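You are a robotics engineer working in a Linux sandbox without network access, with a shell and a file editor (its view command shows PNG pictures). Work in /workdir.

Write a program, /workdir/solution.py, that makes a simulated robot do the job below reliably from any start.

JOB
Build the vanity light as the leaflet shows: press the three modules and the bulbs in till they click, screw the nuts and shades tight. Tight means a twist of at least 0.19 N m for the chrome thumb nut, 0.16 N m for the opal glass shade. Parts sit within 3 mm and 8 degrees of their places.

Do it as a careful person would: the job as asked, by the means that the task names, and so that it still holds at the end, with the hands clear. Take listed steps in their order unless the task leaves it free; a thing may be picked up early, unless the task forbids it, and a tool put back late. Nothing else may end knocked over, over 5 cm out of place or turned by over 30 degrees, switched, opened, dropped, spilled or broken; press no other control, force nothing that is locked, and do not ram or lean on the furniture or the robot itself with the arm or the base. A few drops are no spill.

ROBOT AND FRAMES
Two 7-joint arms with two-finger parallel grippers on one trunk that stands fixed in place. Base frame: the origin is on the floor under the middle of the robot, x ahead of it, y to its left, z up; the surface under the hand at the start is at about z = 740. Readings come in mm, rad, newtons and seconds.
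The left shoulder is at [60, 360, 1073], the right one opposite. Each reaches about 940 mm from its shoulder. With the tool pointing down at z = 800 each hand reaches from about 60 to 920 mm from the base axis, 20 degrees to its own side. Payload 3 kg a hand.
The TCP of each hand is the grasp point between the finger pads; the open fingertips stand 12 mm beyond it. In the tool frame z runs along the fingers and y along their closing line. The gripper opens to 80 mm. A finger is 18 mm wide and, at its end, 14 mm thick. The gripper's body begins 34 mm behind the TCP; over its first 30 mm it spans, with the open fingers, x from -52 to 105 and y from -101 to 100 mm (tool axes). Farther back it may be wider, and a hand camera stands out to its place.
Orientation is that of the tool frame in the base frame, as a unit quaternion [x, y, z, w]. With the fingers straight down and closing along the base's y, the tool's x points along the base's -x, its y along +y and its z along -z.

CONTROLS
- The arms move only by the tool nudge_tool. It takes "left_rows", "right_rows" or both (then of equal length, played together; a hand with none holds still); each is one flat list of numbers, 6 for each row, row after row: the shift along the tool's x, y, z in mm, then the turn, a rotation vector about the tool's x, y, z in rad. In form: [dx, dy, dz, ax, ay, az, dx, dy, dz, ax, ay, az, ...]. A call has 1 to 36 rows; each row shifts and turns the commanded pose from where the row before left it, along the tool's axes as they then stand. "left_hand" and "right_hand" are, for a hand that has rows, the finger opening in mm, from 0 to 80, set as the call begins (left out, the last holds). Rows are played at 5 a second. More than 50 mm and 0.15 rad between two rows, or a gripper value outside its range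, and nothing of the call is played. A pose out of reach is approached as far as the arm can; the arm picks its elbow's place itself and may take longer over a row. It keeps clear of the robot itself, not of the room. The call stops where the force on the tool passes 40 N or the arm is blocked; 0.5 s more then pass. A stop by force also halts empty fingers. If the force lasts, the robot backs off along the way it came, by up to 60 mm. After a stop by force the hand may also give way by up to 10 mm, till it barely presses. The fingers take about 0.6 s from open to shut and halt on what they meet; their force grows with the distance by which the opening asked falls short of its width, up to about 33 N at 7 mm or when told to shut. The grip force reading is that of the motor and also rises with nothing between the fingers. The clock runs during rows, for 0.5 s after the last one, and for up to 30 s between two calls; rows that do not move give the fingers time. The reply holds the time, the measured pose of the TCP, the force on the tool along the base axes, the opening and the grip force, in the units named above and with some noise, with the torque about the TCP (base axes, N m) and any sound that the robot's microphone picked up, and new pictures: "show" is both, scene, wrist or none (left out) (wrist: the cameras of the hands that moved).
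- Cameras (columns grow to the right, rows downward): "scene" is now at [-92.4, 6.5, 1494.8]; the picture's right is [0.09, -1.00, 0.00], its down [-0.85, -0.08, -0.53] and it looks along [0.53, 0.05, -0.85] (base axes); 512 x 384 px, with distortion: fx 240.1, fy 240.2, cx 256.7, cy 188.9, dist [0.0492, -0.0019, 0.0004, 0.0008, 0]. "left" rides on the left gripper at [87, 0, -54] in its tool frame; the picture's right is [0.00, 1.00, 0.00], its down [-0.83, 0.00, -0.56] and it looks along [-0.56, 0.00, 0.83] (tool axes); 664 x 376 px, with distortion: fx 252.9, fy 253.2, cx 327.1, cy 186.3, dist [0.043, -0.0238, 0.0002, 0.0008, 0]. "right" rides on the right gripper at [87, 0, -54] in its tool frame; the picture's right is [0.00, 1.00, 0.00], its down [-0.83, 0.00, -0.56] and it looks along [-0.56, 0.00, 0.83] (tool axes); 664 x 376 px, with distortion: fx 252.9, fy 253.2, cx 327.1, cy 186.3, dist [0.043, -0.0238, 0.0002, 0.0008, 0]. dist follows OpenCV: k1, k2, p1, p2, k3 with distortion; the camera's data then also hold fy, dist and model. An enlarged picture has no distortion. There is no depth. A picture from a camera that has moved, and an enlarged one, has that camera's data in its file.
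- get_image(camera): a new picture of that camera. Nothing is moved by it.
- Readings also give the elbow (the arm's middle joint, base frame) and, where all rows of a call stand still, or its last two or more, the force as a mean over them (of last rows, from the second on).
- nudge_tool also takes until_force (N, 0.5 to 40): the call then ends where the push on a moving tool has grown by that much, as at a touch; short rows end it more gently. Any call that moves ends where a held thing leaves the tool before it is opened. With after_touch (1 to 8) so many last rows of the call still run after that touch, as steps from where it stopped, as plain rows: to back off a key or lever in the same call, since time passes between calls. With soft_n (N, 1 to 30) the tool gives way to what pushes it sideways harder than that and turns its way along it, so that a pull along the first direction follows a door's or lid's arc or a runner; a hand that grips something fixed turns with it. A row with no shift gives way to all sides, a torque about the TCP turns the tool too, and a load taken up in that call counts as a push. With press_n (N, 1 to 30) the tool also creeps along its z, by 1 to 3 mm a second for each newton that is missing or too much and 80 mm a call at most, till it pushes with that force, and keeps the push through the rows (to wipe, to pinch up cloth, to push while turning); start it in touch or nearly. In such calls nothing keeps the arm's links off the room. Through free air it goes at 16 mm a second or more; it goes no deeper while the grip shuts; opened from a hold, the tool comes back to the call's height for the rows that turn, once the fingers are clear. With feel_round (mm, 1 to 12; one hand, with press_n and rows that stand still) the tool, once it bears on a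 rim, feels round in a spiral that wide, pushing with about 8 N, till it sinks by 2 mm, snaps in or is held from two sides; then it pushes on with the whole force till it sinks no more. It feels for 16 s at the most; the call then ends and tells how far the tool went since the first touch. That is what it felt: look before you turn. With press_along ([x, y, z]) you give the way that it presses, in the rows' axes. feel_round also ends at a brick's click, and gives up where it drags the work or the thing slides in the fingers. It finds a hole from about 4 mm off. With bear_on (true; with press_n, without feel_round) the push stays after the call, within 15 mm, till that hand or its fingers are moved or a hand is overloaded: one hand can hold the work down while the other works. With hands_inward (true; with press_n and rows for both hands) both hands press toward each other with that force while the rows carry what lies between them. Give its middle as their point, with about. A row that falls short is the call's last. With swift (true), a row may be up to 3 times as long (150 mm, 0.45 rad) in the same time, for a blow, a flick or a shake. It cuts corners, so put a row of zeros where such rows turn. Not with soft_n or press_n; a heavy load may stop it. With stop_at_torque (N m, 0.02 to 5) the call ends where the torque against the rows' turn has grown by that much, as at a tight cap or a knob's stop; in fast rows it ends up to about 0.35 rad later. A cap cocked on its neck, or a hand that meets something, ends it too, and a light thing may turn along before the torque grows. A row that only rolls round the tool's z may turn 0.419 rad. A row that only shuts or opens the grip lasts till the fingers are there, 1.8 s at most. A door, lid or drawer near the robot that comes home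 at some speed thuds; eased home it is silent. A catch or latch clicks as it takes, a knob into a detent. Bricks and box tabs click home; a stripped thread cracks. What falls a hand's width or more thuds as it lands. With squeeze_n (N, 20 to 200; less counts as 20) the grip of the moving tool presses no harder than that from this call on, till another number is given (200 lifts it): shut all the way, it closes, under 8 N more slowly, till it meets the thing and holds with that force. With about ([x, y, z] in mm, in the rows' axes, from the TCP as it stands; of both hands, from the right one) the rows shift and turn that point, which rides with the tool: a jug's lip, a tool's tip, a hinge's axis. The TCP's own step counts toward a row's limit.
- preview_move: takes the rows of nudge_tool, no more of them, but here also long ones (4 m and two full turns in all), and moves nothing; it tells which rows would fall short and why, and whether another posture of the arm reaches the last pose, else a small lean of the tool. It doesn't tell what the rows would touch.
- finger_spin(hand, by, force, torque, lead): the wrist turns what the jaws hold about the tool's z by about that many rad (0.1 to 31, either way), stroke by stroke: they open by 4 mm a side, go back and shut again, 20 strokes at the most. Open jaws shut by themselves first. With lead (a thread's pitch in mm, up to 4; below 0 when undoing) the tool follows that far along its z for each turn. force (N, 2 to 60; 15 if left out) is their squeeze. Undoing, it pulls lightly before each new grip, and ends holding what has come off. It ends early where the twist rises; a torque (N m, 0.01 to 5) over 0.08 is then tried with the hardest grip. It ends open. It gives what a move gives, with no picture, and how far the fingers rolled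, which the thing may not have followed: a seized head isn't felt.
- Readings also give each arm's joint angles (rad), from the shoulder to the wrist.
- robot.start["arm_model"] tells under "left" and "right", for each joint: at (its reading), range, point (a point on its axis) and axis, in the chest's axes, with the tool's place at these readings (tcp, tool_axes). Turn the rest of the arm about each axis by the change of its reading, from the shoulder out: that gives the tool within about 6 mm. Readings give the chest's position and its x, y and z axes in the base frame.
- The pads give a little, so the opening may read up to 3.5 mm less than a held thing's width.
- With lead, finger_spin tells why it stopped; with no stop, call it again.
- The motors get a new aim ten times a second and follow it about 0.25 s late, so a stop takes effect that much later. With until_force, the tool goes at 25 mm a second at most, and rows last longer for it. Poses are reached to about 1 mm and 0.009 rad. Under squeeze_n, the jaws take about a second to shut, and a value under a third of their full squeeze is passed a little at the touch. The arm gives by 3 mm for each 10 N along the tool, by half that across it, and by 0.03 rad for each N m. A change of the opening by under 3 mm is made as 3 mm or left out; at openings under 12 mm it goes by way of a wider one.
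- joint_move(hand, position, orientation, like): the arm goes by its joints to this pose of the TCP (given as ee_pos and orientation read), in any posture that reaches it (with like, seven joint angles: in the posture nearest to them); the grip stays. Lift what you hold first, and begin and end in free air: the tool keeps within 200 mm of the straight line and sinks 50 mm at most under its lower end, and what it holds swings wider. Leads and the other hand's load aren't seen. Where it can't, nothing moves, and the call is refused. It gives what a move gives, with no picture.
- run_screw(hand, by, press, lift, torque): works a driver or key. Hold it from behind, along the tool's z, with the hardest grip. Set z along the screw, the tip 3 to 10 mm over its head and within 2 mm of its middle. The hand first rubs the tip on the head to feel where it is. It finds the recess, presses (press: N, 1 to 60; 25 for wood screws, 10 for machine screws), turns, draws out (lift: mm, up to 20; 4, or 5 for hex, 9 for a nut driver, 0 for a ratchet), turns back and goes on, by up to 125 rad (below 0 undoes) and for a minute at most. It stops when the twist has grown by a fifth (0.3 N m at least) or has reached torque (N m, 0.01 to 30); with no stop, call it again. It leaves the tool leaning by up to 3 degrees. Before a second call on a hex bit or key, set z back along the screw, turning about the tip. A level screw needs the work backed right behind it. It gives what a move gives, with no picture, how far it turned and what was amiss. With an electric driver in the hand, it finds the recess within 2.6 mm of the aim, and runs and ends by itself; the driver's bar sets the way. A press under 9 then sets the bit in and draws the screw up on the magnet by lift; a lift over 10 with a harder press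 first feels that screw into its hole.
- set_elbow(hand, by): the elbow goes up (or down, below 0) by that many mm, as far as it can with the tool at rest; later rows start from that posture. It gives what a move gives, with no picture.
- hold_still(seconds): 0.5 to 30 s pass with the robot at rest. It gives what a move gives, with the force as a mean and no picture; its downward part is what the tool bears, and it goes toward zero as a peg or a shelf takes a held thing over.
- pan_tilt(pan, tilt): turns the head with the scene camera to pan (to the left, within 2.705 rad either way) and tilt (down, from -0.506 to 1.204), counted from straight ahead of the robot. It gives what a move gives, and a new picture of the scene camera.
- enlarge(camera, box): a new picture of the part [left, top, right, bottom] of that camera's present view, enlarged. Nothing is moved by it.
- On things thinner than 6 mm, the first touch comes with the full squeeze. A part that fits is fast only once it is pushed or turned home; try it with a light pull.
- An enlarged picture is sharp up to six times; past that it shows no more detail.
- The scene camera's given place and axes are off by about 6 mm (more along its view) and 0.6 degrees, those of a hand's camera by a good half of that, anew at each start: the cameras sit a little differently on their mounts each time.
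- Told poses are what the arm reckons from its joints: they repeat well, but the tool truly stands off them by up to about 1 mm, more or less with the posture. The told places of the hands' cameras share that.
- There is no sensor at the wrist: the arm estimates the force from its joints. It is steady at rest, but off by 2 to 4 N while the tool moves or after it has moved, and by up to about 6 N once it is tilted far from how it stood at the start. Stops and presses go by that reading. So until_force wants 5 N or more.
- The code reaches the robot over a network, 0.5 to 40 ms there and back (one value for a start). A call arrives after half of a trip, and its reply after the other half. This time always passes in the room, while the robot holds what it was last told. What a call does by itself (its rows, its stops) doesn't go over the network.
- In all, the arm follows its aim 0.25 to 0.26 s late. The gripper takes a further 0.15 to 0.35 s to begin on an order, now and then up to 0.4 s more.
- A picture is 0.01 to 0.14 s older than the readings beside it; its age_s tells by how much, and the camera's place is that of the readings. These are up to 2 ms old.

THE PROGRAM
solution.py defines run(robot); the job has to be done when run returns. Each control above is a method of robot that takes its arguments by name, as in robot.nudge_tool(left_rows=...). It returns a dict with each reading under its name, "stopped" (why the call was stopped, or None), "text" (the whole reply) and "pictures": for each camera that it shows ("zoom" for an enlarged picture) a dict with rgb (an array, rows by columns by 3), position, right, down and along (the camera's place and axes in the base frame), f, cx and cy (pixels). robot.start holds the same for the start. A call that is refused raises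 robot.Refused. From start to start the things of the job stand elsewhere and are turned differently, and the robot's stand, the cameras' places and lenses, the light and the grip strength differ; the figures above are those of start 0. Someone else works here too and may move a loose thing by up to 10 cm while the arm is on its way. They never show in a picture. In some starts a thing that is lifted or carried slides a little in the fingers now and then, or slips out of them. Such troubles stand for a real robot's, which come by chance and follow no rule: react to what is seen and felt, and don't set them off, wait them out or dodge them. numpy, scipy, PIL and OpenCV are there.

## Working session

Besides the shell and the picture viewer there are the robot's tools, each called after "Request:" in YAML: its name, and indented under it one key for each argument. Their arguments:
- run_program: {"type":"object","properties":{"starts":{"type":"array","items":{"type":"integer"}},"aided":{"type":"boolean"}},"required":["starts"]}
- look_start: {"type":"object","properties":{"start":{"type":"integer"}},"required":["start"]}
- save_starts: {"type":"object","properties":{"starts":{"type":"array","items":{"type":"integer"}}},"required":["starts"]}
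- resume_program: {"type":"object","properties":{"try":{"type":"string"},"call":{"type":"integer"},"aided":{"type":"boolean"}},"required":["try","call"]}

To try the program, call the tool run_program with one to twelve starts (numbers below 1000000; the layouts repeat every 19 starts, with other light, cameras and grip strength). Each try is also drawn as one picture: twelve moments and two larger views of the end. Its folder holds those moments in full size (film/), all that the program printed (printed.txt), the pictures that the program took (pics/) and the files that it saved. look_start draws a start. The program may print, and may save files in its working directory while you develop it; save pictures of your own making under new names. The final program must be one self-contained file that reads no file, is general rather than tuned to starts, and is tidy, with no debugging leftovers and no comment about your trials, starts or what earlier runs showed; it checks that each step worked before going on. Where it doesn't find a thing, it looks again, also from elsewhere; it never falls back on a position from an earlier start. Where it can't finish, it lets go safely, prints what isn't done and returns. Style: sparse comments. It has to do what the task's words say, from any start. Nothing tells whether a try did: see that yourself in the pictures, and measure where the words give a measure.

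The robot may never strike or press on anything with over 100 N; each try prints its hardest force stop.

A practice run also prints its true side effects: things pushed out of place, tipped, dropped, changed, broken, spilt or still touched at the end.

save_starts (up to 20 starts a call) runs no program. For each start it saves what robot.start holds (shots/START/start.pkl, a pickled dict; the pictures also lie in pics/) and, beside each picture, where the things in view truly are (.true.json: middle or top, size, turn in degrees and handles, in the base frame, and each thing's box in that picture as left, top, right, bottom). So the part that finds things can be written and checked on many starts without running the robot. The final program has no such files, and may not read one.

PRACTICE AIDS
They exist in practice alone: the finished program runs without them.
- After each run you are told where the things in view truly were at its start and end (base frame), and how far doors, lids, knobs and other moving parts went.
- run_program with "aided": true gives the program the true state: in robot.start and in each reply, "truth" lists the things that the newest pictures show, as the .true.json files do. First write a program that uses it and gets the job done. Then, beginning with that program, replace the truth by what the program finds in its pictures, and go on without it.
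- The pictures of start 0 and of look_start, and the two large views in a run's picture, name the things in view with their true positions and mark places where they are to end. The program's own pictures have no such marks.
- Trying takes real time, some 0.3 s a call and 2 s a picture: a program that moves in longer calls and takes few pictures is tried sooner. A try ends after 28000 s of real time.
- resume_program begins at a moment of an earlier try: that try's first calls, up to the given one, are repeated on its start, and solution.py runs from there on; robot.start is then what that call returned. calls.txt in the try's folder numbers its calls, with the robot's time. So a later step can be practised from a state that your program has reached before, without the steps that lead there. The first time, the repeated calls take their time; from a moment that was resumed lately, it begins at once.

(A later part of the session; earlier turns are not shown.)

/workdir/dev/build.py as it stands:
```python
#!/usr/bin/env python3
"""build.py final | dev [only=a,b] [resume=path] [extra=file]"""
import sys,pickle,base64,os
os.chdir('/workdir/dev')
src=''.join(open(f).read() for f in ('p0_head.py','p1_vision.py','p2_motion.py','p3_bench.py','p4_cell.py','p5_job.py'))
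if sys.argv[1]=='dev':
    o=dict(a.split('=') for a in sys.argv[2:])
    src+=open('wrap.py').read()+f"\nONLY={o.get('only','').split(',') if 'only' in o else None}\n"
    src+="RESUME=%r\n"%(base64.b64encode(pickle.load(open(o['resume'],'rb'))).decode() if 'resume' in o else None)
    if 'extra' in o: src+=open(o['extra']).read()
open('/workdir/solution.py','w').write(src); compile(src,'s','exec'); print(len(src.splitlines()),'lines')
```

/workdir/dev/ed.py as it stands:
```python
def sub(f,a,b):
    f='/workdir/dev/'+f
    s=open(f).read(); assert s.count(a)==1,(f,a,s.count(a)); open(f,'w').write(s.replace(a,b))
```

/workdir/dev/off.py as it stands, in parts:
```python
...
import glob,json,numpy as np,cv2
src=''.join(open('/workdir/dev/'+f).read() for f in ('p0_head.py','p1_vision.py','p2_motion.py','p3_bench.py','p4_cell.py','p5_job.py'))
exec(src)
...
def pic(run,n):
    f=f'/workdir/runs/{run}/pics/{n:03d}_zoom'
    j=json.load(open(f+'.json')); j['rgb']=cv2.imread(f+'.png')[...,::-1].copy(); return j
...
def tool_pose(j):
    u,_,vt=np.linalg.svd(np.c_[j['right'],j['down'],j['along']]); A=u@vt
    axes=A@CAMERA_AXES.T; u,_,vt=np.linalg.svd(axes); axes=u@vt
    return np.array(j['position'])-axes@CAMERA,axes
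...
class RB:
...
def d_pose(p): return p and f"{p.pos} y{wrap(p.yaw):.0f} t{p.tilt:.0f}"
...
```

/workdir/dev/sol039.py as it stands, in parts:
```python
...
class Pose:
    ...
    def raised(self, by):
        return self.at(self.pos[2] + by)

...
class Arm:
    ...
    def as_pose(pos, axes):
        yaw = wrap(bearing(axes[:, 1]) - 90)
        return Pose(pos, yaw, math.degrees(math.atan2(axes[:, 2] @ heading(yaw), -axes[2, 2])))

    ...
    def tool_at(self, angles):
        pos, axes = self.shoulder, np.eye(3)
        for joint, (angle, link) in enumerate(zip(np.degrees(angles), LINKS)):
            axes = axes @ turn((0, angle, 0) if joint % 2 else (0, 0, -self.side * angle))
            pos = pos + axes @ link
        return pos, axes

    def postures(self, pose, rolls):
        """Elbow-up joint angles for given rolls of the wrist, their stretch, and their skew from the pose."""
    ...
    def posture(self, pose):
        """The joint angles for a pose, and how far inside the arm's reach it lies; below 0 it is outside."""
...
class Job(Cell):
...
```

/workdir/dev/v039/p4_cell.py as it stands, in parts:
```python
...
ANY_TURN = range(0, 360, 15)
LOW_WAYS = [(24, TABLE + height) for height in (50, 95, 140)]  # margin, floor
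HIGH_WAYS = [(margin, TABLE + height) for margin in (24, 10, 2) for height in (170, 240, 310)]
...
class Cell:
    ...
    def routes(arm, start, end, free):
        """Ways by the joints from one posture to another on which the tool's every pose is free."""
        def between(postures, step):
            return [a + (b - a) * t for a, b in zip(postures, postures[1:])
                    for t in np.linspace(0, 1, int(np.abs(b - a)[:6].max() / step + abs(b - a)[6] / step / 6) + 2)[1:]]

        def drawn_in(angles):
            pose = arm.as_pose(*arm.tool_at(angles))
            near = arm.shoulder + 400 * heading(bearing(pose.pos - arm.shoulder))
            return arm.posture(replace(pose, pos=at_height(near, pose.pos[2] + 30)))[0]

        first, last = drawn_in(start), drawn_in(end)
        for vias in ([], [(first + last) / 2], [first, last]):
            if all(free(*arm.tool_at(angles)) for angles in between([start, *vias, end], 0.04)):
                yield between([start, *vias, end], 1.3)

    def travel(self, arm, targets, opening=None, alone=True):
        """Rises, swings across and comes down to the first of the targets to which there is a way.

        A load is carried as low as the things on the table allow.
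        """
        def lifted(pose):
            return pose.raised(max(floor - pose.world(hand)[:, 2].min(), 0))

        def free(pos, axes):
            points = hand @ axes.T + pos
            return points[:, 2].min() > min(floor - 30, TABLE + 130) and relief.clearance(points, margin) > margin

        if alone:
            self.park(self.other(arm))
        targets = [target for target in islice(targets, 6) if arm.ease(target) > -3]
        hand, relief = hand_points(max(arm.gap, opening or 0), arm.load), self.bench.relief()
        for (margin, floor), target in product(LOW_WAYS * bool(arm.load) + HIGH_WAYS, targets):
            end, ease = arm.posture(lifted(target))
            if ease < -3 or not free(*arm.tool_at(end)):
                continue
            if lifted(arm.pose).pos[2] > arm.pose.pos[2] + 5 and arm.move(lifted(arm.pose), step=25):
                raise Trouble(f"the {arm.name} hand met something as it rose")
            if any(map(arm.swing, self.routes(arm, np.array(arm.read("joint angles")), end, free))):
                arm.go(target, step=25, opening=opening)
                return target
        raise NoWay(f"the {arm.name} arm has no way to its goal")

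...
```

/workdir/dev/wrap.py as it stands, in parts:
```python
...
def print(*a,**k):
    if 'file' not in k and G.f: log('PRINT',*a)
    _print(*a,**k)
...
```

View /tmp/a.png

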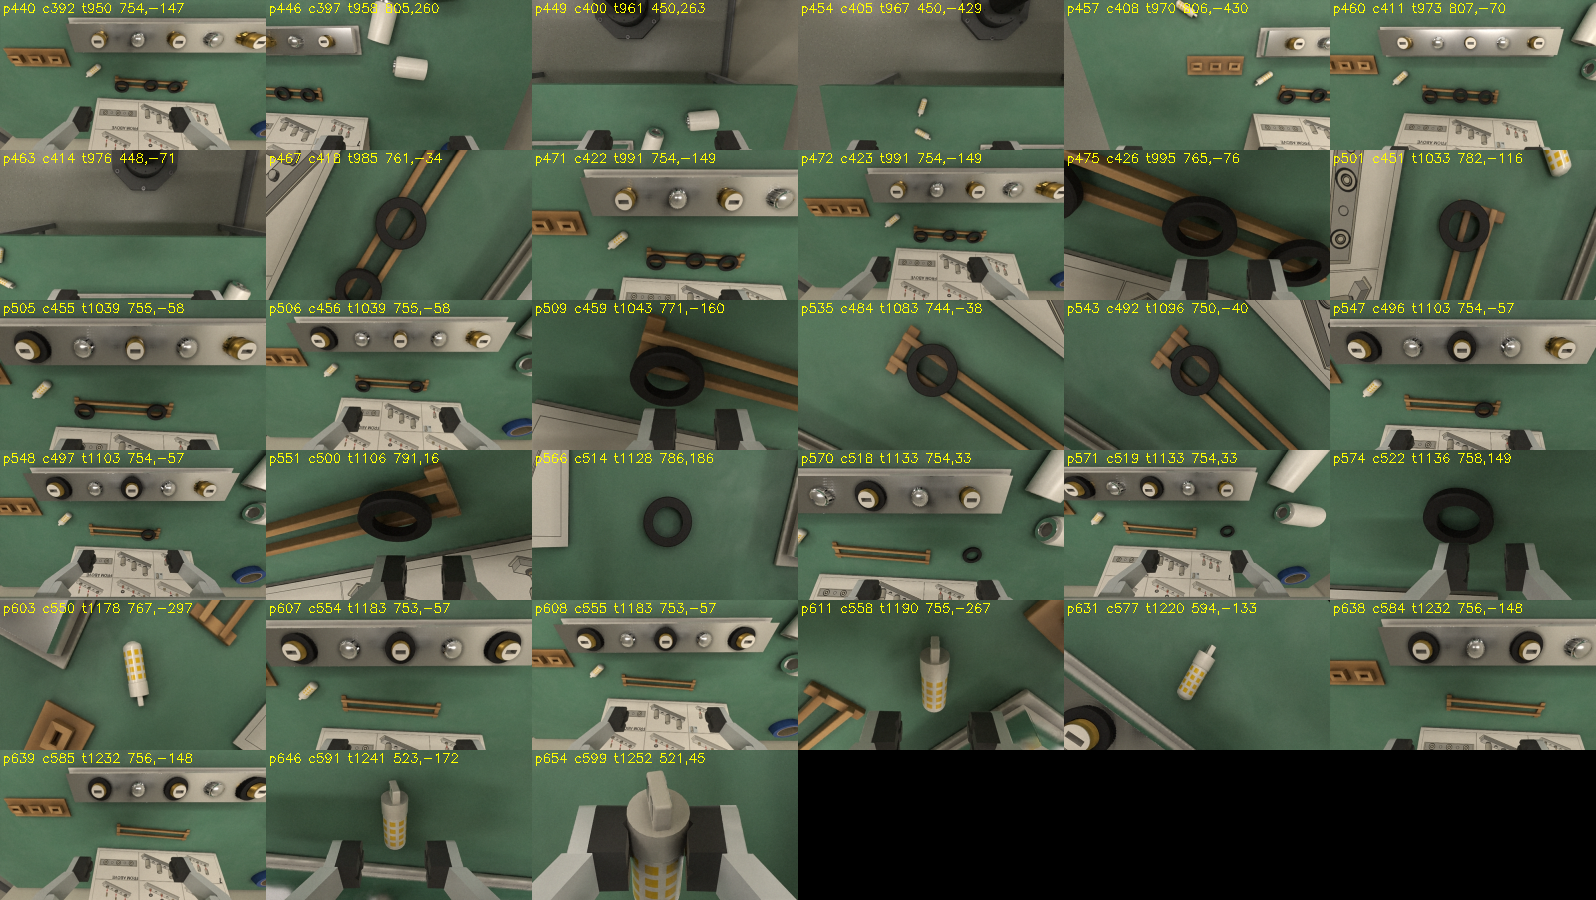

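```bash
cd /workdir/dev; sed -n 478,493p /workdir/runs/039_start87/calls.txt; python3 - <<'EOF'
from off import *
for n in (535,543):
    p,a=tool_pose(pic('039_start87',n)); P=Arm.as_pose(p,a); print(d_pose(P))
    j=Job(RB)
    for arm in j.arms: print(arm.name,[ (np.round(arm.posture(P.raised(d))[0],2),round(arm.posture(P.raised(d))[1])) for d in (0,50,100)])
EOF
```

```text
478 1071.1 s nudge_tool
479 1073.0 s nudge_tool
480 1074.4 s nudge_tool
481 1076.0 s nudge_tool
482 1081.7 s joint_move
483 1083.1 s nudge_tool
484 1083.1 s enlarge
485 1084.6 s nudge_tool
486 1087.4 s joint_move
487 1090.1 s joint_move
488 1091.1 s nudge_tool
489 1093.0 s joint_move
490 1094.9 s joint_move
491 1096.2 s nudge_tool
492 1096.2 s enlarge
493 1097.8 s nudge_tool
[736.5 -43.2 864.1] y-150 t-18
left [(array([ 0.6,  0.9,  0. ,  1.2, -0.4,  0.9, -1.8]), 35), (array([ 0.6,  0.9,  0. ,  1.2, -0.3,  1. , -1.9]), 35), (array([ 0.6,  0.8,  0. ,  1.2, -0.3,  1. , -1.9]), 31)]
right [(array([ 0.4,  0.7,  0. ,  1.6,  0.1,  0.5, -3.3]), 55), (array([ 0.4,  0.7,  0. ,  1.6,  0.1,  0.5, -3.3]), 57), (array([ 0.4,  0.6,  0. ,  1.6,  0.1,  0.6, -3.3]), 58)]
[743.  -45.8 863. ] y-142 t-18
left [(array([ 0.6,  1. ,  0. ,  1.1, -0.4,  1. , -1.7]), 21), (array([ 0.6,  0.9,  0. ,  1.1, -0.3,  1.1, -1.7]), 21), (array([ 0.6,  0.9,  0. ,  1. , -0.3,  1.1, -1.8]), 17)]
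right [(array([ 0.4,  0.8,  0. ,  1.6,  0.1,  0.5, -3.5]), 17), (array([ 0.4,  0.7,  0. ,  1.6,  0.1,  0.6, -3.5]), 21), (array([ 0.4,  0.6,  0. ,  1.6,  0.1,  0.7, -3.5]), 23)]
```

```bash
cd /workdir/runs; grep -B2 "as it rose" */log.txt | cut -c1-260 | head -20; awk '$2>925 && $2<956' /workdir/runs/039_start87/calls.txt
```

```text
372 927.6 s joint_move
373 929.0 s nudge_tool
374 929.0 s enlarge
375 930.5 s nudge_tool
376 933.7 s joint_move
377 934.6 s nudge_tool
378 934.7 s enlarge
379 934.7 s enlarge
380 936.4 s joint_move
381 938.4 s nudge_tool
382 938.4 s enlarge
383 940.0 s nudge_tool
384 941.3 s nudge_tool
385 942.8 s nudge_tool
386 944.2 s nudge_tool
387 945.5 s nudge_tool
388 946.0 s nudge_tool
389 947.4 s nudge_tool
390 949.0 s joint_move
391 950.5 s nudge_tool
392 950.5 s enlarge
393 952.9 s joint_move
394 953.8 s nudge_tool
```

```bash
cd /workdir/dev; python3 - <<'EOF'
from ed import sub
sub('p4_cell.py','''        def between(postures, step):
            return [a + (b - a) * t for a, b in zip(postures, postures[1:])
                    for t in np.linspace(0, 1, int(np.abs(b - a)[:6].max() / step + abs(b - a)[6] / step / 6) + 2)[1:]]
''','''        def legs(a, b, step, stride):
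            path = [arm.tool_at(angles)[0] for angles in np.linspace(a, b, 7)]
            length = np.linalg.norm(np.diff(path, axis=0), axis=1).sum()
            return int(max((np.abs(b - a)[:6].max() + abs(b - a)[6] / 6) / step, length / stride)) + 1

        def between(postures, step, stride=math.inf):
            return [angles for a, b in zip(postures, postures[1:])
                    for angles in np.linspace(a, b, legs(a, b, step, stride) + 1)[1:]]
''')
sub('p4_cell.py','''                yield between([start, *vias, end], 1.3)
''','''                yield between([start, *vias, end], 1.3, CARRYING_STRIDE if arm.load else math.inf)
''')
sub('p4_cell.py','''LOW_WAYS = ''','''CARRYING_STRIDE = 80
LOW_WAYS = ''')
sub('p4_cell.py','''        A load is carried as low as the things on the table allow.
''','''        A load is carried gently, and as low as the things on the table allow.
''')
EOF
grep -n "REFUSED" /workdir/runs/038_start*/log.txt | cut -c1-160; W=150 ./D 038_start71 604 612
```

```text
/workdir/runs/038_start71/log.txt:652:[608 t1231]   . REFUSED joint_move it found no way there; nothing moved
/workdir/runs/038_start74/log.txt:210:[213 t321]   . REFUSED joint_move it found no way there; nothing moved
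/workdir/runs/038_start75/log.txt:424:[416 t625]   . REFUSED joint_move it found no way there; nothing moved
/workdir/runs/038_start76/log.txt:196:[200 t307]   . REFUSED joint_move it found no way there; nothing moved
[604 t1230]   . l joint_ [565.6, 33.2, 929.9] F [0.7, 1.1, 0.9] g 24.5 0.1 q [ 0.6  0.3  0.   2.  -0.   0.8  0.6]   
[605 t1231]   . l [565.6, 33.7, 929.9] F [0.4, 1.3, 1.0] g 80.0 0.1 q [ 0.6  0.3  0.   2.  -0.   0.8  0.6] {'left_hand': 80.0}  
[607 t1231] lamp [530.4  32.8] 91.03 true ([532.0, 32.0, 768.0], -89.0)
[608 t1231]   . REFUSED joint_move it found no way there; nothing moved
[609 t1234]   . l joint_ [525.2, 286.0, 1183.8] F [0.9, -1.3, 1.1] g 80.0 0.0 q [ 0.2 -0.3  0.   2.1  0.   1.3  0.2]   
[610 t1235]   . l joint_ [400.0, 450.5, 1379.7] F [0.4, 1.3, 0.4] g 80.0 0.2 q [-0.2 -0.5 -0.   1.8 -0.   1.9 -0.3]   
[611 t1236]   . l [399.7, 449.3, 1380.3] F [0.1, -0.3, 1.3] g 80.0 0.0 q [-0.2 -0.5 -0.   1.8 -0.   1.9 -0.2]   
[612 t1238]   . r joint_ [503.6, -447.5, 1145.9] F [0.8, -0.8, -0.7] g 33.5 0.1 q [-0.2 -0.3  0.   2.2  0.   1.3  0.2]   
```

```bash
cd /workdir/runs; for d in 0*_start*; do n=$(grep -c "slipped out" $d/printed.txt 2>/dev/null); [ "${n:-0}" -gt 0 ] && echo "${d#*_start} $n"; done | awk '{a[$1]=a[$1]" "$2} END{for(k in a) printf "%s:%s; ",k,a[k]}'; cd ../dev; ./build.py dev
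```

```text
0: 1; 2: 1; 7: 4; 8: 1; 17: 1; 18: 1; 36: 3; 37: 3; 38: 2; 39: 4; 40: 3; 41: 8; 42: 9 8; 44: 5; 45: 8; 59: 1; 60: 2; 65: 2; 68: 1; 70: 1; 75: 3; 77: 1; 80: 3; 87: 2; 90: 1; 1889 lines
```

Request:
run_program:
  starts: [87,60,80,75,59,68,65,90,91,92,93,94]
  aided: true

```text
start 87: the program ran to its end; ended at 2076 s after 1049 calls; force stops 0; side effects: none; picture: runs/041_start87/film.png
truly, at the start (base frame, mm): lamp base middle [647.0, -58.0, 768.0], turned -89.0 degrees; chrome cover middle [558.0, -71.0, 755.0], turned -91.0 degrees; black seal ring middle [795.0, -8.0, 753.0], turned -94.0 degrees; black seal ring middle [790.0, -81.0, 753.0], turned -94.0 degrees; black seal ring middle [785.0, -155.0, 753.0], turned -94.0 degrees; black dimmer module middle [478.0, -292.0, 750.0], turned 34.0 degrees; red fuse carrier middle [638.0, -405.0, 748.0], turned -142.0 degrees; blue terminal block middle [816.0, -471.0, 749.0], turned 118.0 degrees; chrome thumb nut middle [602.0, -541.0, 748.0], turned 143.0 degrees; chrome thumb nut middle [805.0, 80.0, 748.0], turned -11.0 degrees; capsule bulb middle [740.0, -249.0, 748.0], turned 130.0 degrees; capsule bulb middle [575.0, -457.0, 748.0], turned -121.0 degrees; capsule bulb middle [489.0, -459.0, 748.0], turned 162.0 degrees; opal glass shade middle [711.0, 289.0, 767.0], turned -98.0 degrees; opal glass shade middle [529.0, 366.0, 767.0], turned -84.0 degrees; opal glass shade middle [604.0, 224.0, 767.0], turned 163.0 degrees
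truly, at the end (base frame, mm): lamp base middle [646.0, -57.0, 768.0], turned -90.0 degrees; chrome cover middle [646.0, -57.0, 761.0], turned -90.0 degrees; black seal ring middle [645.0, 93.0, 780.0], turned 136.0 degrees; black seal ring middle [646.0, -57.0, 780.0], turned -96.0 degrees; black seal ring middle [648.0, -206.0, 780.0], turned -119.0 degrees; blue terminal block middle [647.0, -166.0, 757.0], turned 91.0 degrees; chrome thumb nut middle [646.0, 18.0, 784.0], turned 124.0 degrees; chrome thumb nut middle [647.0, -132.0, 784.0], turned -20.0 degrees; capsule bulb middle [647.0, -207.0, 815.0], turned 91.0 degrees; opal glass shade middle [646.0, -57.0, 826.0], turned -92.0 degrees; opal glass shade middle [645.0, 93.0, 826.0], turned -97.0 degrees; opal glass shade middle [647.0, -207.0, 826.0], turned -177.0 degrees
nut tightened to 0.30 N m
nut tightened to 0.35 N m
shade tightened to 0.39 N m
the shade slipped out of the fingers; trying again
shade tightened to 0.27 N m
shade tightened to 0.42 N m
the vanity light is built

start 60: the program ran to its end; ended at 2027 s after 1032 calls; force stops 0; side effects: none; picture: runs/041_start60/film.png
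truly, at the start (base frame, mm): lamp base middle [543.0, 9.0, 768.0], turned -95.0 degrees; chrome cover middle [402.0, -12.0, 755.0], turned -89.0 degrees; black seal ring middle [667.0, 99.0, 753.0], turned -99.0 degrees; black seal ring middle [656.0, 26.0, 753.0], turned -99.0 degrees; black seal ring middle [644.0, -47.0, 753.0], turned -99.0 degrees; black dimmer module middle [673.0, -440.0, 750.0], turned 110.0 degrees; red fuse carrier middle [394.0, -425.0, 748.0], turned 124.0 degrees; blue terminal block middle [517.0, -409.0, 749.0], turned -91.0 degrees; chrome thumb nut middle [672.0, -311.0, 748.0], turned 158.0 degrees; chrome thumb nut middle [685.0, 335.0, 748.0], turned -175.0 degrees; capsule bulb middle [664.0, -223.0, 748.0], turned 14.0 degrees; capsule bulb middle [629.0, -149.0, 748.0], turned -70.0 degrees; capsule bulb middle [515.0, -264.0, 748.0], turned -164.0 degrees; opal glass shade middle [619.0, 433.0, 767.0], turned -169.0 degrees; opal glass shade middle [567.0, 318.0, 767.0], turned 0.0 degrees; opal glass shade middle [772.0, 274.0, 767.0], turned 78.0 degrees
truly, at the end (base frame, mm): lamp base middle [540.0, 8.0, 768.0], turned -95.0 degrees; chrome cover middle [540.0, 7.0, 761.0], turned -95.0 degrees; black seal ring middle [554.0, 157.0, 780.0], turned -109.0 degrees; black seal ring middle [540.0, 9.0, 780.0], turned -119.0 degrees; black seal ring middle [528.0, -141.0, 780.0], turned -104.0 degrees; chrome thumb nut middle [547.0, 83.0, 784.0], turned 129.0 degrees; chrome thumb nut middle [534.0, -67.0, 784.0], turned -151.0 degrees; capsule bulb middle [540.0, 8.0, 815.0], turned -95.0 degrees; capsule bulb middle [553.0, 157.0, 815.0], turned -95.0 degrees; capsule bulb middle [527.0, -141.0, 815.0], turned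 -95.0 degrees; opal glass shade middle [540.0, 8.0, 826.0], turned 118.0 degrees; opal glass shade middle [553.0, 157.0, 826.0], turned 17.0 degrees; opal glass shade middle [527.0, -141.0, 826.0], turned 169.0 degrees
the fuse has been moved; trying again
nut tightened to 0.28 N m
nut tightened to 0.39 N m
shade tightened to 0.47 N m
shade tightened to 0.51 N m
shade tightened to 0.40 N m
the vanity light is built

start 80: the program ran to its end; ended at 1991 s after 993 calls; force stops 0; side effects: none; picture: runs/041_start80/film.png
truly, at the start (base frame, mm): lamp base middle [551.0, -102.0, 768.0], turned -92.0 degrees; chrome cover middle [411.0, -63.0, 755.0], turned 77.0 degrees; black seal ring middle [682.0, -25.0, 753.0], turned -103.0 degrees; black seal ring middle [666.0, -97.0, 753.0], turned -103.0 degrees; black seal ring middle [650.0, -169.0, 753.0], turned -103.0 degrees; black dimmer module middle [676.0, -398.0, 750.0], turned -119.0 degrees; red fuse carrier middle [463.0, -543.0, 748.0], turned 64.0 degrees; blue terminal block middle [394.0, -515.0, 749.0], turned 66.0 degrees; chrome thumb nut middle [410.0, -326.0, 748.0], turned -61.0 degrees; chrome thumb nut middle [669.0, 86.0, 748.0], turned 120.0 degrees; capsule bulb middle [607.0, -582.0, 748.0], turned -106.0 degrees; capsule bulb middle [648.0, -308.0, 748.0], turned -122.0 degrees; capsule bulb middle [416.0, -398.0, 748.0], turned 89.0 degrees; opal glass shade middle [811.0, 143.0, 767.0], turned -50.0 degrees; opal glass shade middle [726.0, 294.0, 767.0], turned 134.0 degrees; opal glass shade middle [495.0, 262.0, 767.0], turned 106.0 degrees
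truly, at the end (base frame, mm): lamp base middle [548.0, -101.0, 768.0], turned -92.0 degrees; chrome cover middle [548.0, -100.0, 761.0], turned 88.0 degrees; black seal ring middle [554.0, 49.0, 780.0], turned -111.0 degrees; black seal ring middle [548.0, -100.0, 780.0], turned -138.0 degrees; black seal ring middle [541.0, -250.0, 780.0], turned -119.0 degrees; chrome thumb nut middle [551.0, -26.0, 784.0], turned -36.0 degrees; chrome thumb nut middle [544.0, -176.0, 784.0], turned 113.0 degrees; capsule bulb middle [541.0, -251.0, 815.0], turned 88.0 degrees; capsule bulb middle [548.0, -101.0, 815.0], turned -93.0 degrees; opal glass shade middle [548.0, -101.0, 826.0], turned 173.0 degrees; opal glass shade middle [554.0, 49.0, 826.0], turned 133.0 degrees; opal glass shade middle [541.0, -251.0, 826.0], turned 152.0 degrees
nut tightened to 0.36 N m
nut tightened to 0.31 N m
shade tightened to 0.48 N m
shade tightened to 0.37 N m
shade tightened to 0.35 N m
the vanity light is built

start 75: the program ran to its end; ended at 2121 s after 1112 calls; force stops 1, the hardest at 40 N; side effects: none; picture: runs/041_start75/film.png
truly, at the start (base frame, mm): lamp base middle [589.0, 112.0, 768.0], turned -88.0 degrees; chrome cover middle [504.0, 84.0, 755.0], turned -90.0 degrees; black seal ring middle [699.0, 108.0, 753.0], turned -96.0 degrees; black seal ring middle [691.0, 35.0, 753.0], turned -96.0 degrees; black seal ring middle [684.0, -39.0, 753.0], turned -96.0 degrees; black dimmer module middle [566.0, -299.0, 750.0], turned -138.0 degrees; red fuse carrier middle [487.0, -288.0, 748.0], turned -126.0 degrees; blue terminal block middle [543.0, -216.0, 749.0], turned 118.0 degrees; chrome thumb nut middle [490.0, -162.0, 748.0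], turned -178.0 degrees; chrome thumb nut middle [693.0, 241.0, 748.0], turned 158.0 degrees; capsule bulb middle [687.0, -86.0, 752.0], turned 11.0 degrees; capsule bulb middle [432.0, -3.0, 748.0], turned -76.0 degrees; capsule bulb middle [761.0, -104.0, 748.0], turned -112.0 degrees; opal glass shade middle [687.0, 360.0, 767.0], turned -102.0 degrees; opal glass shade middle [495.0, 422.0, 767.0], turned -106.0 degrees; opal glass shade middle [631.0, 483.0, 767.0], turned -162.0 degrees
truly, at the end (base frame, mm): lamp base middle [587.0, 112.0, 768.0], turned -89.0 degrees; chrome cover middle [587.0, 112.0, 761.0], turned -89.0 degrees; black seal ring middle [583.0, 261.0, 780.0], turned -95.0 degrees; black seal ring middle [588.0, 112.0, 780.0], turned -35.0 degrees; black seal ring middle [591.0, -39.0, 780.0], turned -99.0 degrees; blue terminal block middle [589.0, 3.0, 757.0], turned -89.0 degrees; chrome thumb nut middle [585.0, 187.0, 784.0], turned 170.0 degrees; chrome thumb nut middle [589.0, 37.0, 784.0], turned 147.0 degrees; capsule bulb middle [590.0, -38.0, 815.0], turned -89.0 degrees; capsule bulb middle [587.0, 112.0, 815.0], turned 91.0 degrees; capsule bulb middle [583.0, 262.0, 815.0], turned -91.0 degrees; opal glass shade middle [590.0, -38.0, 826.0], turned 64.0 degrees; opal glass shade middle [583.0, 262.0, 826.0], turned -147.0 degrees; opal glass shade middle [587.0, 112.0, 826.0], turned -76.0 degrees
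the nut slipped out of the fingers; trying again
nut tightened to 0.36 N m
nut tightened to 0.28 N m
the bulb has shifted in the fingers; trying again
the left arm did not get through: out of reach; trying again
the bulb slipped out of the fingers; trying again
shade tightened to 0.53 N m
shade tightened to 0.28 N m
shade tightened to 0.55 N m
the vanity light is built

start 59: the program ran to its end; ended at 1822 s after 913 calls; force stops 0; side effects: none; picture: runs/041_start59/film.png
truly, at the start (base frame, mm): lamp base middle [656.0, 48.0, 768.0], turned -95.0 degrees; chrome cover middle [534.0, 77.0, 755.0], turned -95.0 degrees; black seal ring middle [760.0, 122.0, 753.0], turned -86.0 degrees; black seal ring middle [765.0, 48.0, 753.0], turned -86.0 degrees; black seal ring middle [770.0, -26.0, 753.0], turned -86.0 degrees; black dimmer module middle [523.0, -197.0, 750.0], turned -179.0 degrees; red fuse carrier middle [496.0, -361.0, 748.0], turned -51.0 degrees; blue terminal block middle [817.0, -277.0, 749.0], turned -111.0 degrees; chrome thumb nut middle [793.0, -168.0, 748.0], turned 68.0 degrees; chrome thumb nut middle [590.0, 355.0, 748.0], turned 157.0 degrees; capsule bulb middle [439.0, -125.0, 748.0], turned -107.0 degrees; capsule bulb middle [588.0, -251.0, 748.0], turned -96.0 degrees; capsule bulb middle [444.0, -180.0, 748.0], turned 54.0 degrees; opal glass shade middle [688.0, 354.0, 767.0], turned -12.0 degrees; opal glass shade middle [507.0, 380.0, 767.0], turned 153.0 degrees; opal glass shade middle [845.0, 381.0, 767.0], turned -19.0 degrees
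truly, at the end (base frame, mm): lamp base middle [655.0, 48.0, 768.0], turned -95.0 degrees; chrome cover middle [655.0, 47.0, 761.0], turned -95.0 degrees; black seal ring middle [642.0, -102.0, 780.0], turned -86.0 degrees; black seal ring middle [655.0, 47.0, 780.0], turned -111.0 degrees; black seal ring middle [668.0, 196.0, 780.0], turned -92.0 degrees; chrome thumb nut middle [662.0, 122.0, 784.0], turned 49.0 degrees; chrome thumb nut middle [648.0, -27.0, 784.0], turned 153.0 degrees; opal glass shade middle [641.0, -102.0, 826.0], turned 84.0 degrees; opal glass shade middle [655.0, 48.0, 826.0], turned 142.0 degrees; opal glass shade middle [669.0, 197.0, 826.0], turned 113.0 degrees
nut tightened to 0.37 N m
nut tightened to 0.32 N m
shade tightened to 0.30 N m
shade tightened to 0.27 N m
shade tightened to 0.48 N m
the vanity light is built

start 68: the program ran to its end; ended at 2069 s after 1038 calls; force stops 0; side effects: none; picture: runs/041_start68/film.png
truly, at the start (base frame, mm): lamp base middle [647.0, -58.0, 768.0], turned -89.0 degrees; chrome cover middle [558.0, -71.0, 755.0], turned -91.0 degrees; black seal ring middle [795.0, -8.0, 753.0], turned -94.0 degrees; black seal ring middle [790.0, -82.0, 753.0], turned -94.0 degrees; black seal ring middle [785.0, -155.0, 753.0], turned -94.0 degrees; black dimmer module middle [478.0, -292.0, 750.0], turned 34.0 degrees; red fuse carrier middle [638.0, -405.0, 748.0], turned -142.0 degrees; blue terminal block middle [816.0, -472.0, 749.0], turned 118.0 degrees; chrome thumb nut middle [601.0, -541.0, 748.0], turned 143.0 degrees; chrome thumb nut middle [805.0, 80.0, 748.0], turned -11.0 degrees; capsule bulb middle [740.0, -249.0, 748.0], turned 130.0 degrees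; capsule bulb middle [575.0, -457.0, 748.0], turned -121.0 degrees; capsule bulb middle [489.0, -459.0, 748.0], turned 162.0 degrees; opal glass shade middle [711.0, 289.0, 767.0], turned -98.0 degrees; opal glass shade middle [529.0, 366.0, 767.0], turned -84.0 degrees; opal glass shade middle [604.0, 224.0, 767.0], turned 163.0 degrees
truly, at the end (base frame, mm): lamp base middle [647.0, -59.0, 768.0], turned -89.0 degrees; chrome cover middle [647.0, -60.0, 761.0], turned -89.0 degrees; black seal ring middle [645.0, 91.0, 780.0], turned -161.0 degrees; black seal ring middle [647.0, -60.0, 780.0], turned -114.0 degrees; black seal ring middle [649.0, -208.0, 780.0], turned -142.0 degrees; black dimmer module middle [647.0, -17.0, 758.0], turned 91.0 degrees; red fuse carrier middle [648.0, -101.0, 758.0], turned -89.0 degrees; blue terminal block middle [648.0, -168.0, 757.0], turned 91.0 degrees; chrome thumb nut middle [646.0, 16.0, 784.0], turned 130.0 degrees; chrome thumb nut middle [648.0, -134.0, 784.0], turned -111.0 degrees; capsule bulb middle [649.0, -209.0, 815.0], turned 91.0 degrees; capsule bulb middle [647.0, -59.0, 815.0], turned -89.0 degrees; opal glass shade middle [647.0, -59.0, 826.0], turned -165.0 degrees; opal glass shade middle [645.0, 91.0, 826.0], turned -98.0 degrees; opal glass shade middle [649.0, -209.0, 826.0], turned -179.0 degrees
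the nut has been moved; trying again
nut tightened to 0.37 N m
nut tightened to 0.35 N m
shade tightened to 0.51 N m
shade tightened to 0.26 N m
shade tightened to 0.58 N m
the vanity light is built

start 65: the program ran to its end; ended at 1969 s after 974 calls; force stops 0; side effects: none; picture: runs/041_start65/film.png
truly, at the start (base frame, mm): lamp base middle [616.0, 66.0, 768.0], turned -91.0 degrees; chrome cover middle [511.0, 88.0, 755.0], turned -91.0 degrees; black seal ring middle [702.0, 124.0, 753.0], turned -90.0 degrees; black seal ring middle [702.0, 50.0, 753.0], turned -90.0 degrees; black seal ring middle [702.0, -24.0, 753.0], turned -90.0 degrees; black dimmer module middle [453.0, -203.0, 750.0], turned 78.0 degrees; red fuse carrier middle [483.0, -279.0, 748.0], turned 168.0 degrees; blue terminal block middle [440.0, -131.0, 749.0], turned 179.0 degrees; chrome thumb nut middle [508.0, -229.0, 748.0], turned -120.0 degrees; chrome thumb nut middle [547.0, 502.0, 748.0], turned 105.0 degrees; capsule bulb middle [743.0, -128.0, 748.0], turned -6.0 degrees; capsule bulb middle [571.0, -206.0, 748.0], turned 19.0 degrees; capsule bulb middle [618.0, -400.0, 748.0], turned 156.0 degrees; opal glass shade middle [745.0, 214.0, 767.0], turned 61.0 degrees; opal glass shade middle [670.0, 381.0, 767.0], turned 138.0 degrees; opal glass shade middle [493.0, 404.0, 767.0], turned 109.0 degrees
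truly, at the end (base frame, mm): lamp base middle [611.0, 66.0, 768.0], turned -92.0 degrees; chrome cover middle [610.0, 67.0, 761.0], turned -92.0 degrees; black seal ring middle [606.0, -83.0, 780.0], turned -168.0 degrees; black seal ring middle [611.0, 67.0, 780.0], turned -109.0 degrees; black seal ring middle [615.0, 217.0, 780.0], turned -64.0 degrees; chrome thumb nut middle [609.0, -9.0, 784.0], turned -145.0 degrees; chrome thumb nut middle [613.0, 141.0, 784.0], turned 70.0 degrees; capsule bulb middle [611.0, 66.0, 815.0], turned -91.0 degrees; capsule bulb middle [607.0, -83.0, 815.0], turned -91.0 degrees; opal glass shade middle [615.0, 216.0, 826.0], turned 86.0 degrees; opal glass shade middle [607.0, -83.0, 826.0], turned 82.0 degrees; opal glass shade middle [611.0, 66.0, 826.0], turned 81.0 degrees
nut tightened to 0.29 N m
nut tightened to 0.40 N m
there was no room to grip the shade; trying again
shade tightened to 0.65 N m
shade tightened to 0.74 N m
shade tightened to 0.72 N m
the vanity light is built

start 90: the program ran to its end; ended at 1843 s after 919 calls; force stops 0; side effects: none; picture: runs/041_start90/film.png
truly, at the start (base frame, mm): lamp base middle [534.0, 33.0, 768.0], turned -89.0 degrees; chrome cover middle [380.0, 199.0, 755.0], turned -94.0 degrees; black seal ring middle [638.0, 21.0, 753.0], turned -80.0 degrees; black seal ring middle [651.0, -52.0, 753.0], turned -80.0 degrees; black seal ring middle [664.0, -125.0, 753.0], turned -80.0 degrees; black dimmer module middle [404.0, -141.0, 750.0], turned -55.0 degrees; red fuse carrier middle [655.0, -363.0, 748.0], turned 57.0 degrees; blue terminal block middle [376.0, -350.0, 749.0], turned -135.0 degrees; chrome thumb nut middle [391.0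, -58.0, 748.0], turned -55.0 degrees; chrome thumb nut middle [626.0, 300.0, 748.0], turned -49.0 degrees; capsule bulb middle [461.0, -419.0, 748.0], turned -46.0 degrees; capsule bulb middle [595.0, -230.0, 750.0], turned 18.0 degrees; capsule bulb middle [659.0, -417.0, 748.0], turned -177.0 degrees; opal glass shade middle [687.0, 206.0, 782.0], turned -91.0 degrees; opal glass shade middle [647.0, 388.0, 767.0], turned 22.0 degrees; opal glass shade middle [509.0, 377.0, 767.0], turned 50.0 degrees
truly, at the end (base frame, mm): lamp base middle [531.0, 35.0, 768.0], turned -90.0 degrees; chrome cover middle [531.0, 34.0, 761.0], turned -89.0 degrees; black seal ring middle [531.0, -115.0, 780.0], turned -81.0 degrees; black seal ring middle [531.0, 34.0, 780.0], turned -81.0 degrees; black seal ring middle [530.0, 184.0, 780.0], turned -78.0 degrees; chrome thumb nut middle [532.0, -40.0, 784.0], turned -72.0 degrees; chrome thumb nut middle [531.0, 110.0, 784.0], turned 13.0 degrees; capsule bulb middle [532.0, -115.0, 815.0], turned -89.0 degrees; opal glass shade middle [532.0, -115.0, 826.0], turned -104.0 degrees; opal glass shade middle [530.0, 185.0, 826.0], turned 65.0 degrees; opal glass shade middle [531.0, 35.0, 826.0], turned 103.0 degrees
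nut tightened to 0.32 N m
nut tightened to 0.30 N m
the shade slipped out of the fingers; trying again
shade tightened to 0.35 N m
shade tightened to 0.35 N m
shade tightened to 0.42 N m
the vanity light is built

start 91: the program ran to its end; ended at 2136 s after 1113 calls; force stops 0; side effects: none; picture: runs/041_start91/film.png
truly, at the start (base frame, mm): lamp base middle [548.0, 23.0, 768.0], turned -91.0 degrees; chrome cover middle [450.0, -2.0, 755.0], turned -89.0 degrees; black seal ring middle [651.0, 86.0, 753.0], turned -95.0 degrees; black seal ring middle [645.0, 13.0, 753.0], turned -95.0 degrees; black seal ring middle [638.0, -61.0, 753.0], turned -95.0 degrees; black dimmer module middle [370.0, -62.0, 750.0], turned 46.0 degrees; red fuse carrier middle [675.0, -307.0, 748.0], turned -41.0 degrees; blue terminal block middle [715.0, -214.0, 749.0], turned 104.0 degrees; chrome thumb nut middle [386.0, -315.0, 748.0], turned 37.0 degrees; chrome thumb nut middle [436.0, 273.0, 748.0], turned -177.0 degrees; capsule bulb middle [531.0, -424.0, 748.0], turned -39.0 degrees; capsule bulb middle [498.0, -263.0, 748.0], turned -149.0 degrees; capsule bulb middle [640.0, -354.0, 751.0], turned 52.0 degrees; opal glass shade middle [816.0, 284.0, 767.0], turned 68.0 degrees; opal glass shade middle [532.0, 357.0, 767.0], turned 3.0 degrees; opal glass shade middle [685.0, 217.0, 767.0], turned 128.0 degrees
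truly, at the end (base frame, mm): lamp base middle [547.0, 22.0, 768.0], turned -91.0 degrees; chrome cover middle [546.0, 22.0, 761.0], turned -91.0 degrees; black seal ring middle [551.0, 171.0, 780.0], turned -124.0 degrees; black seal ring middle [547.0, 22.0, 780.0], turned -105.0 degrees; black seal ring middle [544.0, -129.0, 780.0], turned -60.0 degrees; black dimmer module middle [548.0, 64.0, 758.0], turned -91.0 degrees; red fuse carrier middle [546.0, -20.0, 758.0], turned -92.0 degrees; blue terminal block middle [544.0, -87.0, 757.0], turned -92.0 degrees; chrome thumb nut middle [548.0, 97.0, 784.0], turned 27.0 degrees; chrome thumb nut middle [545.0, -53.0, 784.0], turned 160.0 degrees; capsule bulb middle [544.0, -128.0, 815.0], turned -92.0 degrees; capsule bulb middle [547.0, 22.0, 815.0], turned -91.0 degrees; opal glass shade middle [550.0, 172.0, 826.0], turned 103.0 degrees; opal glass shade middle [547.0, 22.0, 826.0], turned -153.0 degrees; opal glass shade middle [544.0, -128.0, 826.0], turned 81.0 degrees
the dimmer has been moved; trying again
the fuse slipped out of the fingers; trying again
nut tightened to 0.34 N m
nut tightened to 0.30 N m
shade tightened to 0.30 N m
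shade tightened to 0.45 N m
shade tightened to 0.36 N m
the vanity light is built

start 92: the program ran to its end; ended at 1786 s after 907 calls; force stops 0; side effects: none; picture: runs/041_start92/film.png
truly, at the start (base frame, mm): lamp base middle [532.0, -7.0, 768.0], turned -86.0 degrees; chrome cover middle [400.0, 66.0, 755.0], turned -93.0 degrees; black seal ring middle [678.0, 42.0, 753.0], turned -89.0 degrees; black seal ring middle [679.0, -32.0, 753.0], turned -89.0 degrees; black seal ring middle [681.0, -106.0, 753.0], turned -89.0 degrees; black dimmer module middle [644.0, -198.0, 750.0], turned -38.0 degrees; red fuse carrier middle [446.0, -384.0, 748.0], turned 50.0 degrees; blue terminal block middle [662.0, -449.0, 749.0], turned -146.0 degrees; chrome thumb nut middle [748.0, -299.0, 748.0], turned 118.0 degrees; chrome thumb nut middle [601.0, 433.0, 748.0], turned -15.0 degrees; capsule bulb middle [734.0, -239.0, 748.0], turned 173.0 degrees; capsule bulb middle [408.0, -284.0, 748.0], turned -63.0 degrees; capsule bulb middle [498.0, -281.0, 748.0], turned -29.0 degrees; opal glass shade middle [669.0, 244.0, 767.0], turned -151.0 degrees; opal glass shade middle [428.0, 392.0, 767.0], turned 53.0 degrees; opal glass shade middle [550.0, 283.0, 767.0], turned -77.0 degrees
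truly, at the end (base frame, mm): lamp base middle [530.0, -8.0, 768.0], turned -86.0 degrees; chrome cover middle [529.0, -8.0, 761.0], turned -86.0 degrees; black seal ring middle [519.0, 141.0, 780.0], turned -90.0 degrees; black seal ring middle [530.0, -9.0, 780.0], turned -91.0 degrees; black seal ring middle [540.0, -157.0, 780.0], turned -100.0 degrees; black dimmer module middle [527.0, 34.0, 758.0], turned 94.0 degrees; chrome thumb nut middle [535.0, -83.0, 784.0], turned 50.0 degrees; chrome thumb nut middle [524.0, 67.0, 784.0], turned -61.0 degrees; capsule bulb middle [519.0, 142.0, 815.0], turned -86.0 degrees; capsule bulb middle [540.0, -158.0, 815.0], turned -87.0 degrees; opal glass shade middle [530.0, -8.0, 826.0], turned 101.0 degrees; opal glass shade middle [519.0, 142.0, 826.0], turned -107.0 degrees; opal glass shade middle [540.0, -158.0, 826.0], turned -144.0 degrees
nut tightened to 0.28 N m
nut tightened to 0.31 N m
shade tightened to 0.41 N m
shade tightened to 0.35 N m
shade tightened to 0.72 N m
the vanity light is built

start 93: the program ran to its end; ended at 1904 s after 1044 calls; force stops 0; side effects: none; picture: runs/041_start93/film.png
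truly, at the start (base frame, mm): lamp base middle [551.0, 49.0, 768.0], turned -94.0 degrees; chrome cover middle [457.0, 56.0, 755.0], turned -89.0 degrees; black seal ring middle [640.0, 104.0, 753.0], turned -90.0 degrees; black seal ring middle [640.0, 30.0, 753.0], turned -90.0 degrees; black seal ring middle [640.0, -44.0, 753.0], turned -90.0 degrees; black dimmer module middle [370.0, -91.0, 750.0], turned 168.0 degrees; red fuse carrier middle [398.0, -289.0, 748.0], turned -52.0 degrees; blue terminal block middle [432.0, -423.0, 749.0], turned -113.0 degrees; chrome thumb nut middle [591.0, -444.0, 748.0], turned 144.0 degrees; chrome thumb nut middle [544.0, 368.0, 748.0], turned 89.0 degrees; capsule bulb middle [703.0, 29.0, 748.0], turned -43.0 degrees; capsule bulb middle [452.0, -221.0, 748.0], turned -148.0 degrees; capsule bulb middle [683.0, -263.0, 748.0], turned -14.0 degrees; opal glass shade middle [470.0, 430.0, 767.0], turned 67.0 degrees; opal glass shade middle [701.0, 247.0, 767.0], turned 91.0 degrees; opal glass shade middle [583.0, 473.0, 767.0], turned 28.0 degrees
truly, at the end (base frame, mm): lamp base middle [548.0, 48.0, 768.0], turned -93.0 degrees; chrome cover middle [548.0, 48.0, 761.0], turned -93.0 degrees; black seal ring middle [539.0, -101.0, 780.0], turned -93.0 degrees; black seal ring middle [549.0, 49.0, 780.0], turned -98.0 degrees; black seal ring middle [557.0, 198.0, 780.0], turned -94.0 degrees; chrome thumb nut middle [553.0, 123.0, 784.0], turned 113.0 degrees; chrome thumb nut middle [544.0, -26.0, 784.0], turned 134.0 degrees; capsule bulb middle [557.0, 198.0, 815.0], turned 86.0 degrees; capsule bulb middle [539.0, -101.0, 815.0], turned 90.0 degrees; capsule bulb middle [548.0, 48.0, 815.0], turned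 -94.0 degrees; opal glass shade middle [459.0, 428.0, 782.0], turned 122.0 degrees; opal glass shade middle [539.0, -101.0, 826.0], turned 84.0 degrees; opal glass shade middle [583.0, 473.0, 767.0], turned 28.0 degrees
nut tightened to 0.44 N m
the nut slipped out of the fingers; trying again
nut tightened to 0.29 N m
there was no room to grip the bulb; trying again
shade tightened to 0.40 N m
the fingers met something on their way to the shade; trying again
the fingers met something on their way to the shade; trying again
the fingers met something on their way to the shade; trying again
the fingers met something on their way to the shade; trying again
the fingers met something on their way to the shade; trying again
the fingers met something on their way to the shade; trying again
the fingers met something on their way to the shade; trying again
the fingers met something on their way to the shade; trying again
the fingers met something on their way to the shade; trying again
the fingers met something on their way to the shade; trying again
not fitted: shade, shade

start 94: the program ran to its end; ended at 1912 s after 991 calls; force stops 1, the hardest at 40 N; side effects: none; picture: runs/041_start94/film.png
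truly, at the start (base frame, mm): lamp base middle [589.0, 112.0, 768.0], turned -88.0 degrees; chrome cover middle [504.0, 84.0, 755.0], turned -90.0 degrees; black seal ring middle [699.0, 108.0, 753.0], turned -96.0 degrees; black seal ring middle [691.0, 35.0, 753.0], turned -96.0 degrees; black seal ring middle [684.0, -39.0, 753.0], turned -96.0 degrees; black dimmer module middle [566.0, -299.0, 750.0], turned -138.0 degrees; red fuse carrier middle [487.0, -288.0, 748.0], turned -126.0 degrees; blue terminal block middle [543.0, -216.0, 749.0], turned 118.0 degrees; chrome thumb nut middle [490.0, -162.0, 748.0], turned -178.0 degrees; chrome thumb nut middle [693.0, 241.0, 748.0], turned 158.0 degrees; capsule bulb middle [687.0, -86.0, 752.0], turned 11.0 degrees; capsule bulb middle [432.0, -3.0, 748.0], turned -76.0 degrees; capsule bulb middle [761.0, -104.0, 748.0], turned -112.0 degrees; opal glass shade middle [687.0, 360.0, 767.0], turned -102.0 degrees; opal glass shade middle [495.0, 422.0, 767.0], turned -106.0 degrees; opal glass shade middle [631.0, 483.0, 767.0], turned -162.0 degrees
truly, at the end (base frame, mm): lamp base middle [587.0, 115.0, 768.0], turned -88.0 degrees; chrome cover middle [587.0, 114.0, 761.0], turned -88.0 degrees; black seal ring middle [582.0, 264.0, 780.0], turned -94.0 degrees; black seal ring middle [587.0, 114.0, 780.0], turned -54.0 degrees; black seal ring middle [591.0, -36.0, 780.0], turned -102.0 degrees; chrome thumb nut middle [584.0, 190.0, 784.0], turned 153.0 degrees; chrome thumb nut middle [589.0, 40.0, 784.0], turned -168.0 degrees; capsule bulb middle [591.0, -35.0, 815.0], turned -89.0 degrees; capsule bulb middle [582.0, 265.0, 815.0], turned 92.0 degrees; opal glass shade middle [591.0, -35.0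, 826.0], turned 64.0 degrees; opal glass shade middle [582.0, 265.0, 826.0], turned -115.0 degrees; opal glass shade middle [587.0, 115.0, 826.0], turned -77.0 degrees
nut tightened to 0.29 N m
the nut has been moved; trying again
nut tightened to 0.34 N m
the bulb slipped out of the fingers; trying again
the shade slipped out of the fingers; trying again
shade tightened to 0.57 N m
shade tightened to 0.44 N m
shade tightened to 0.48 N m
the vanity light is built
```

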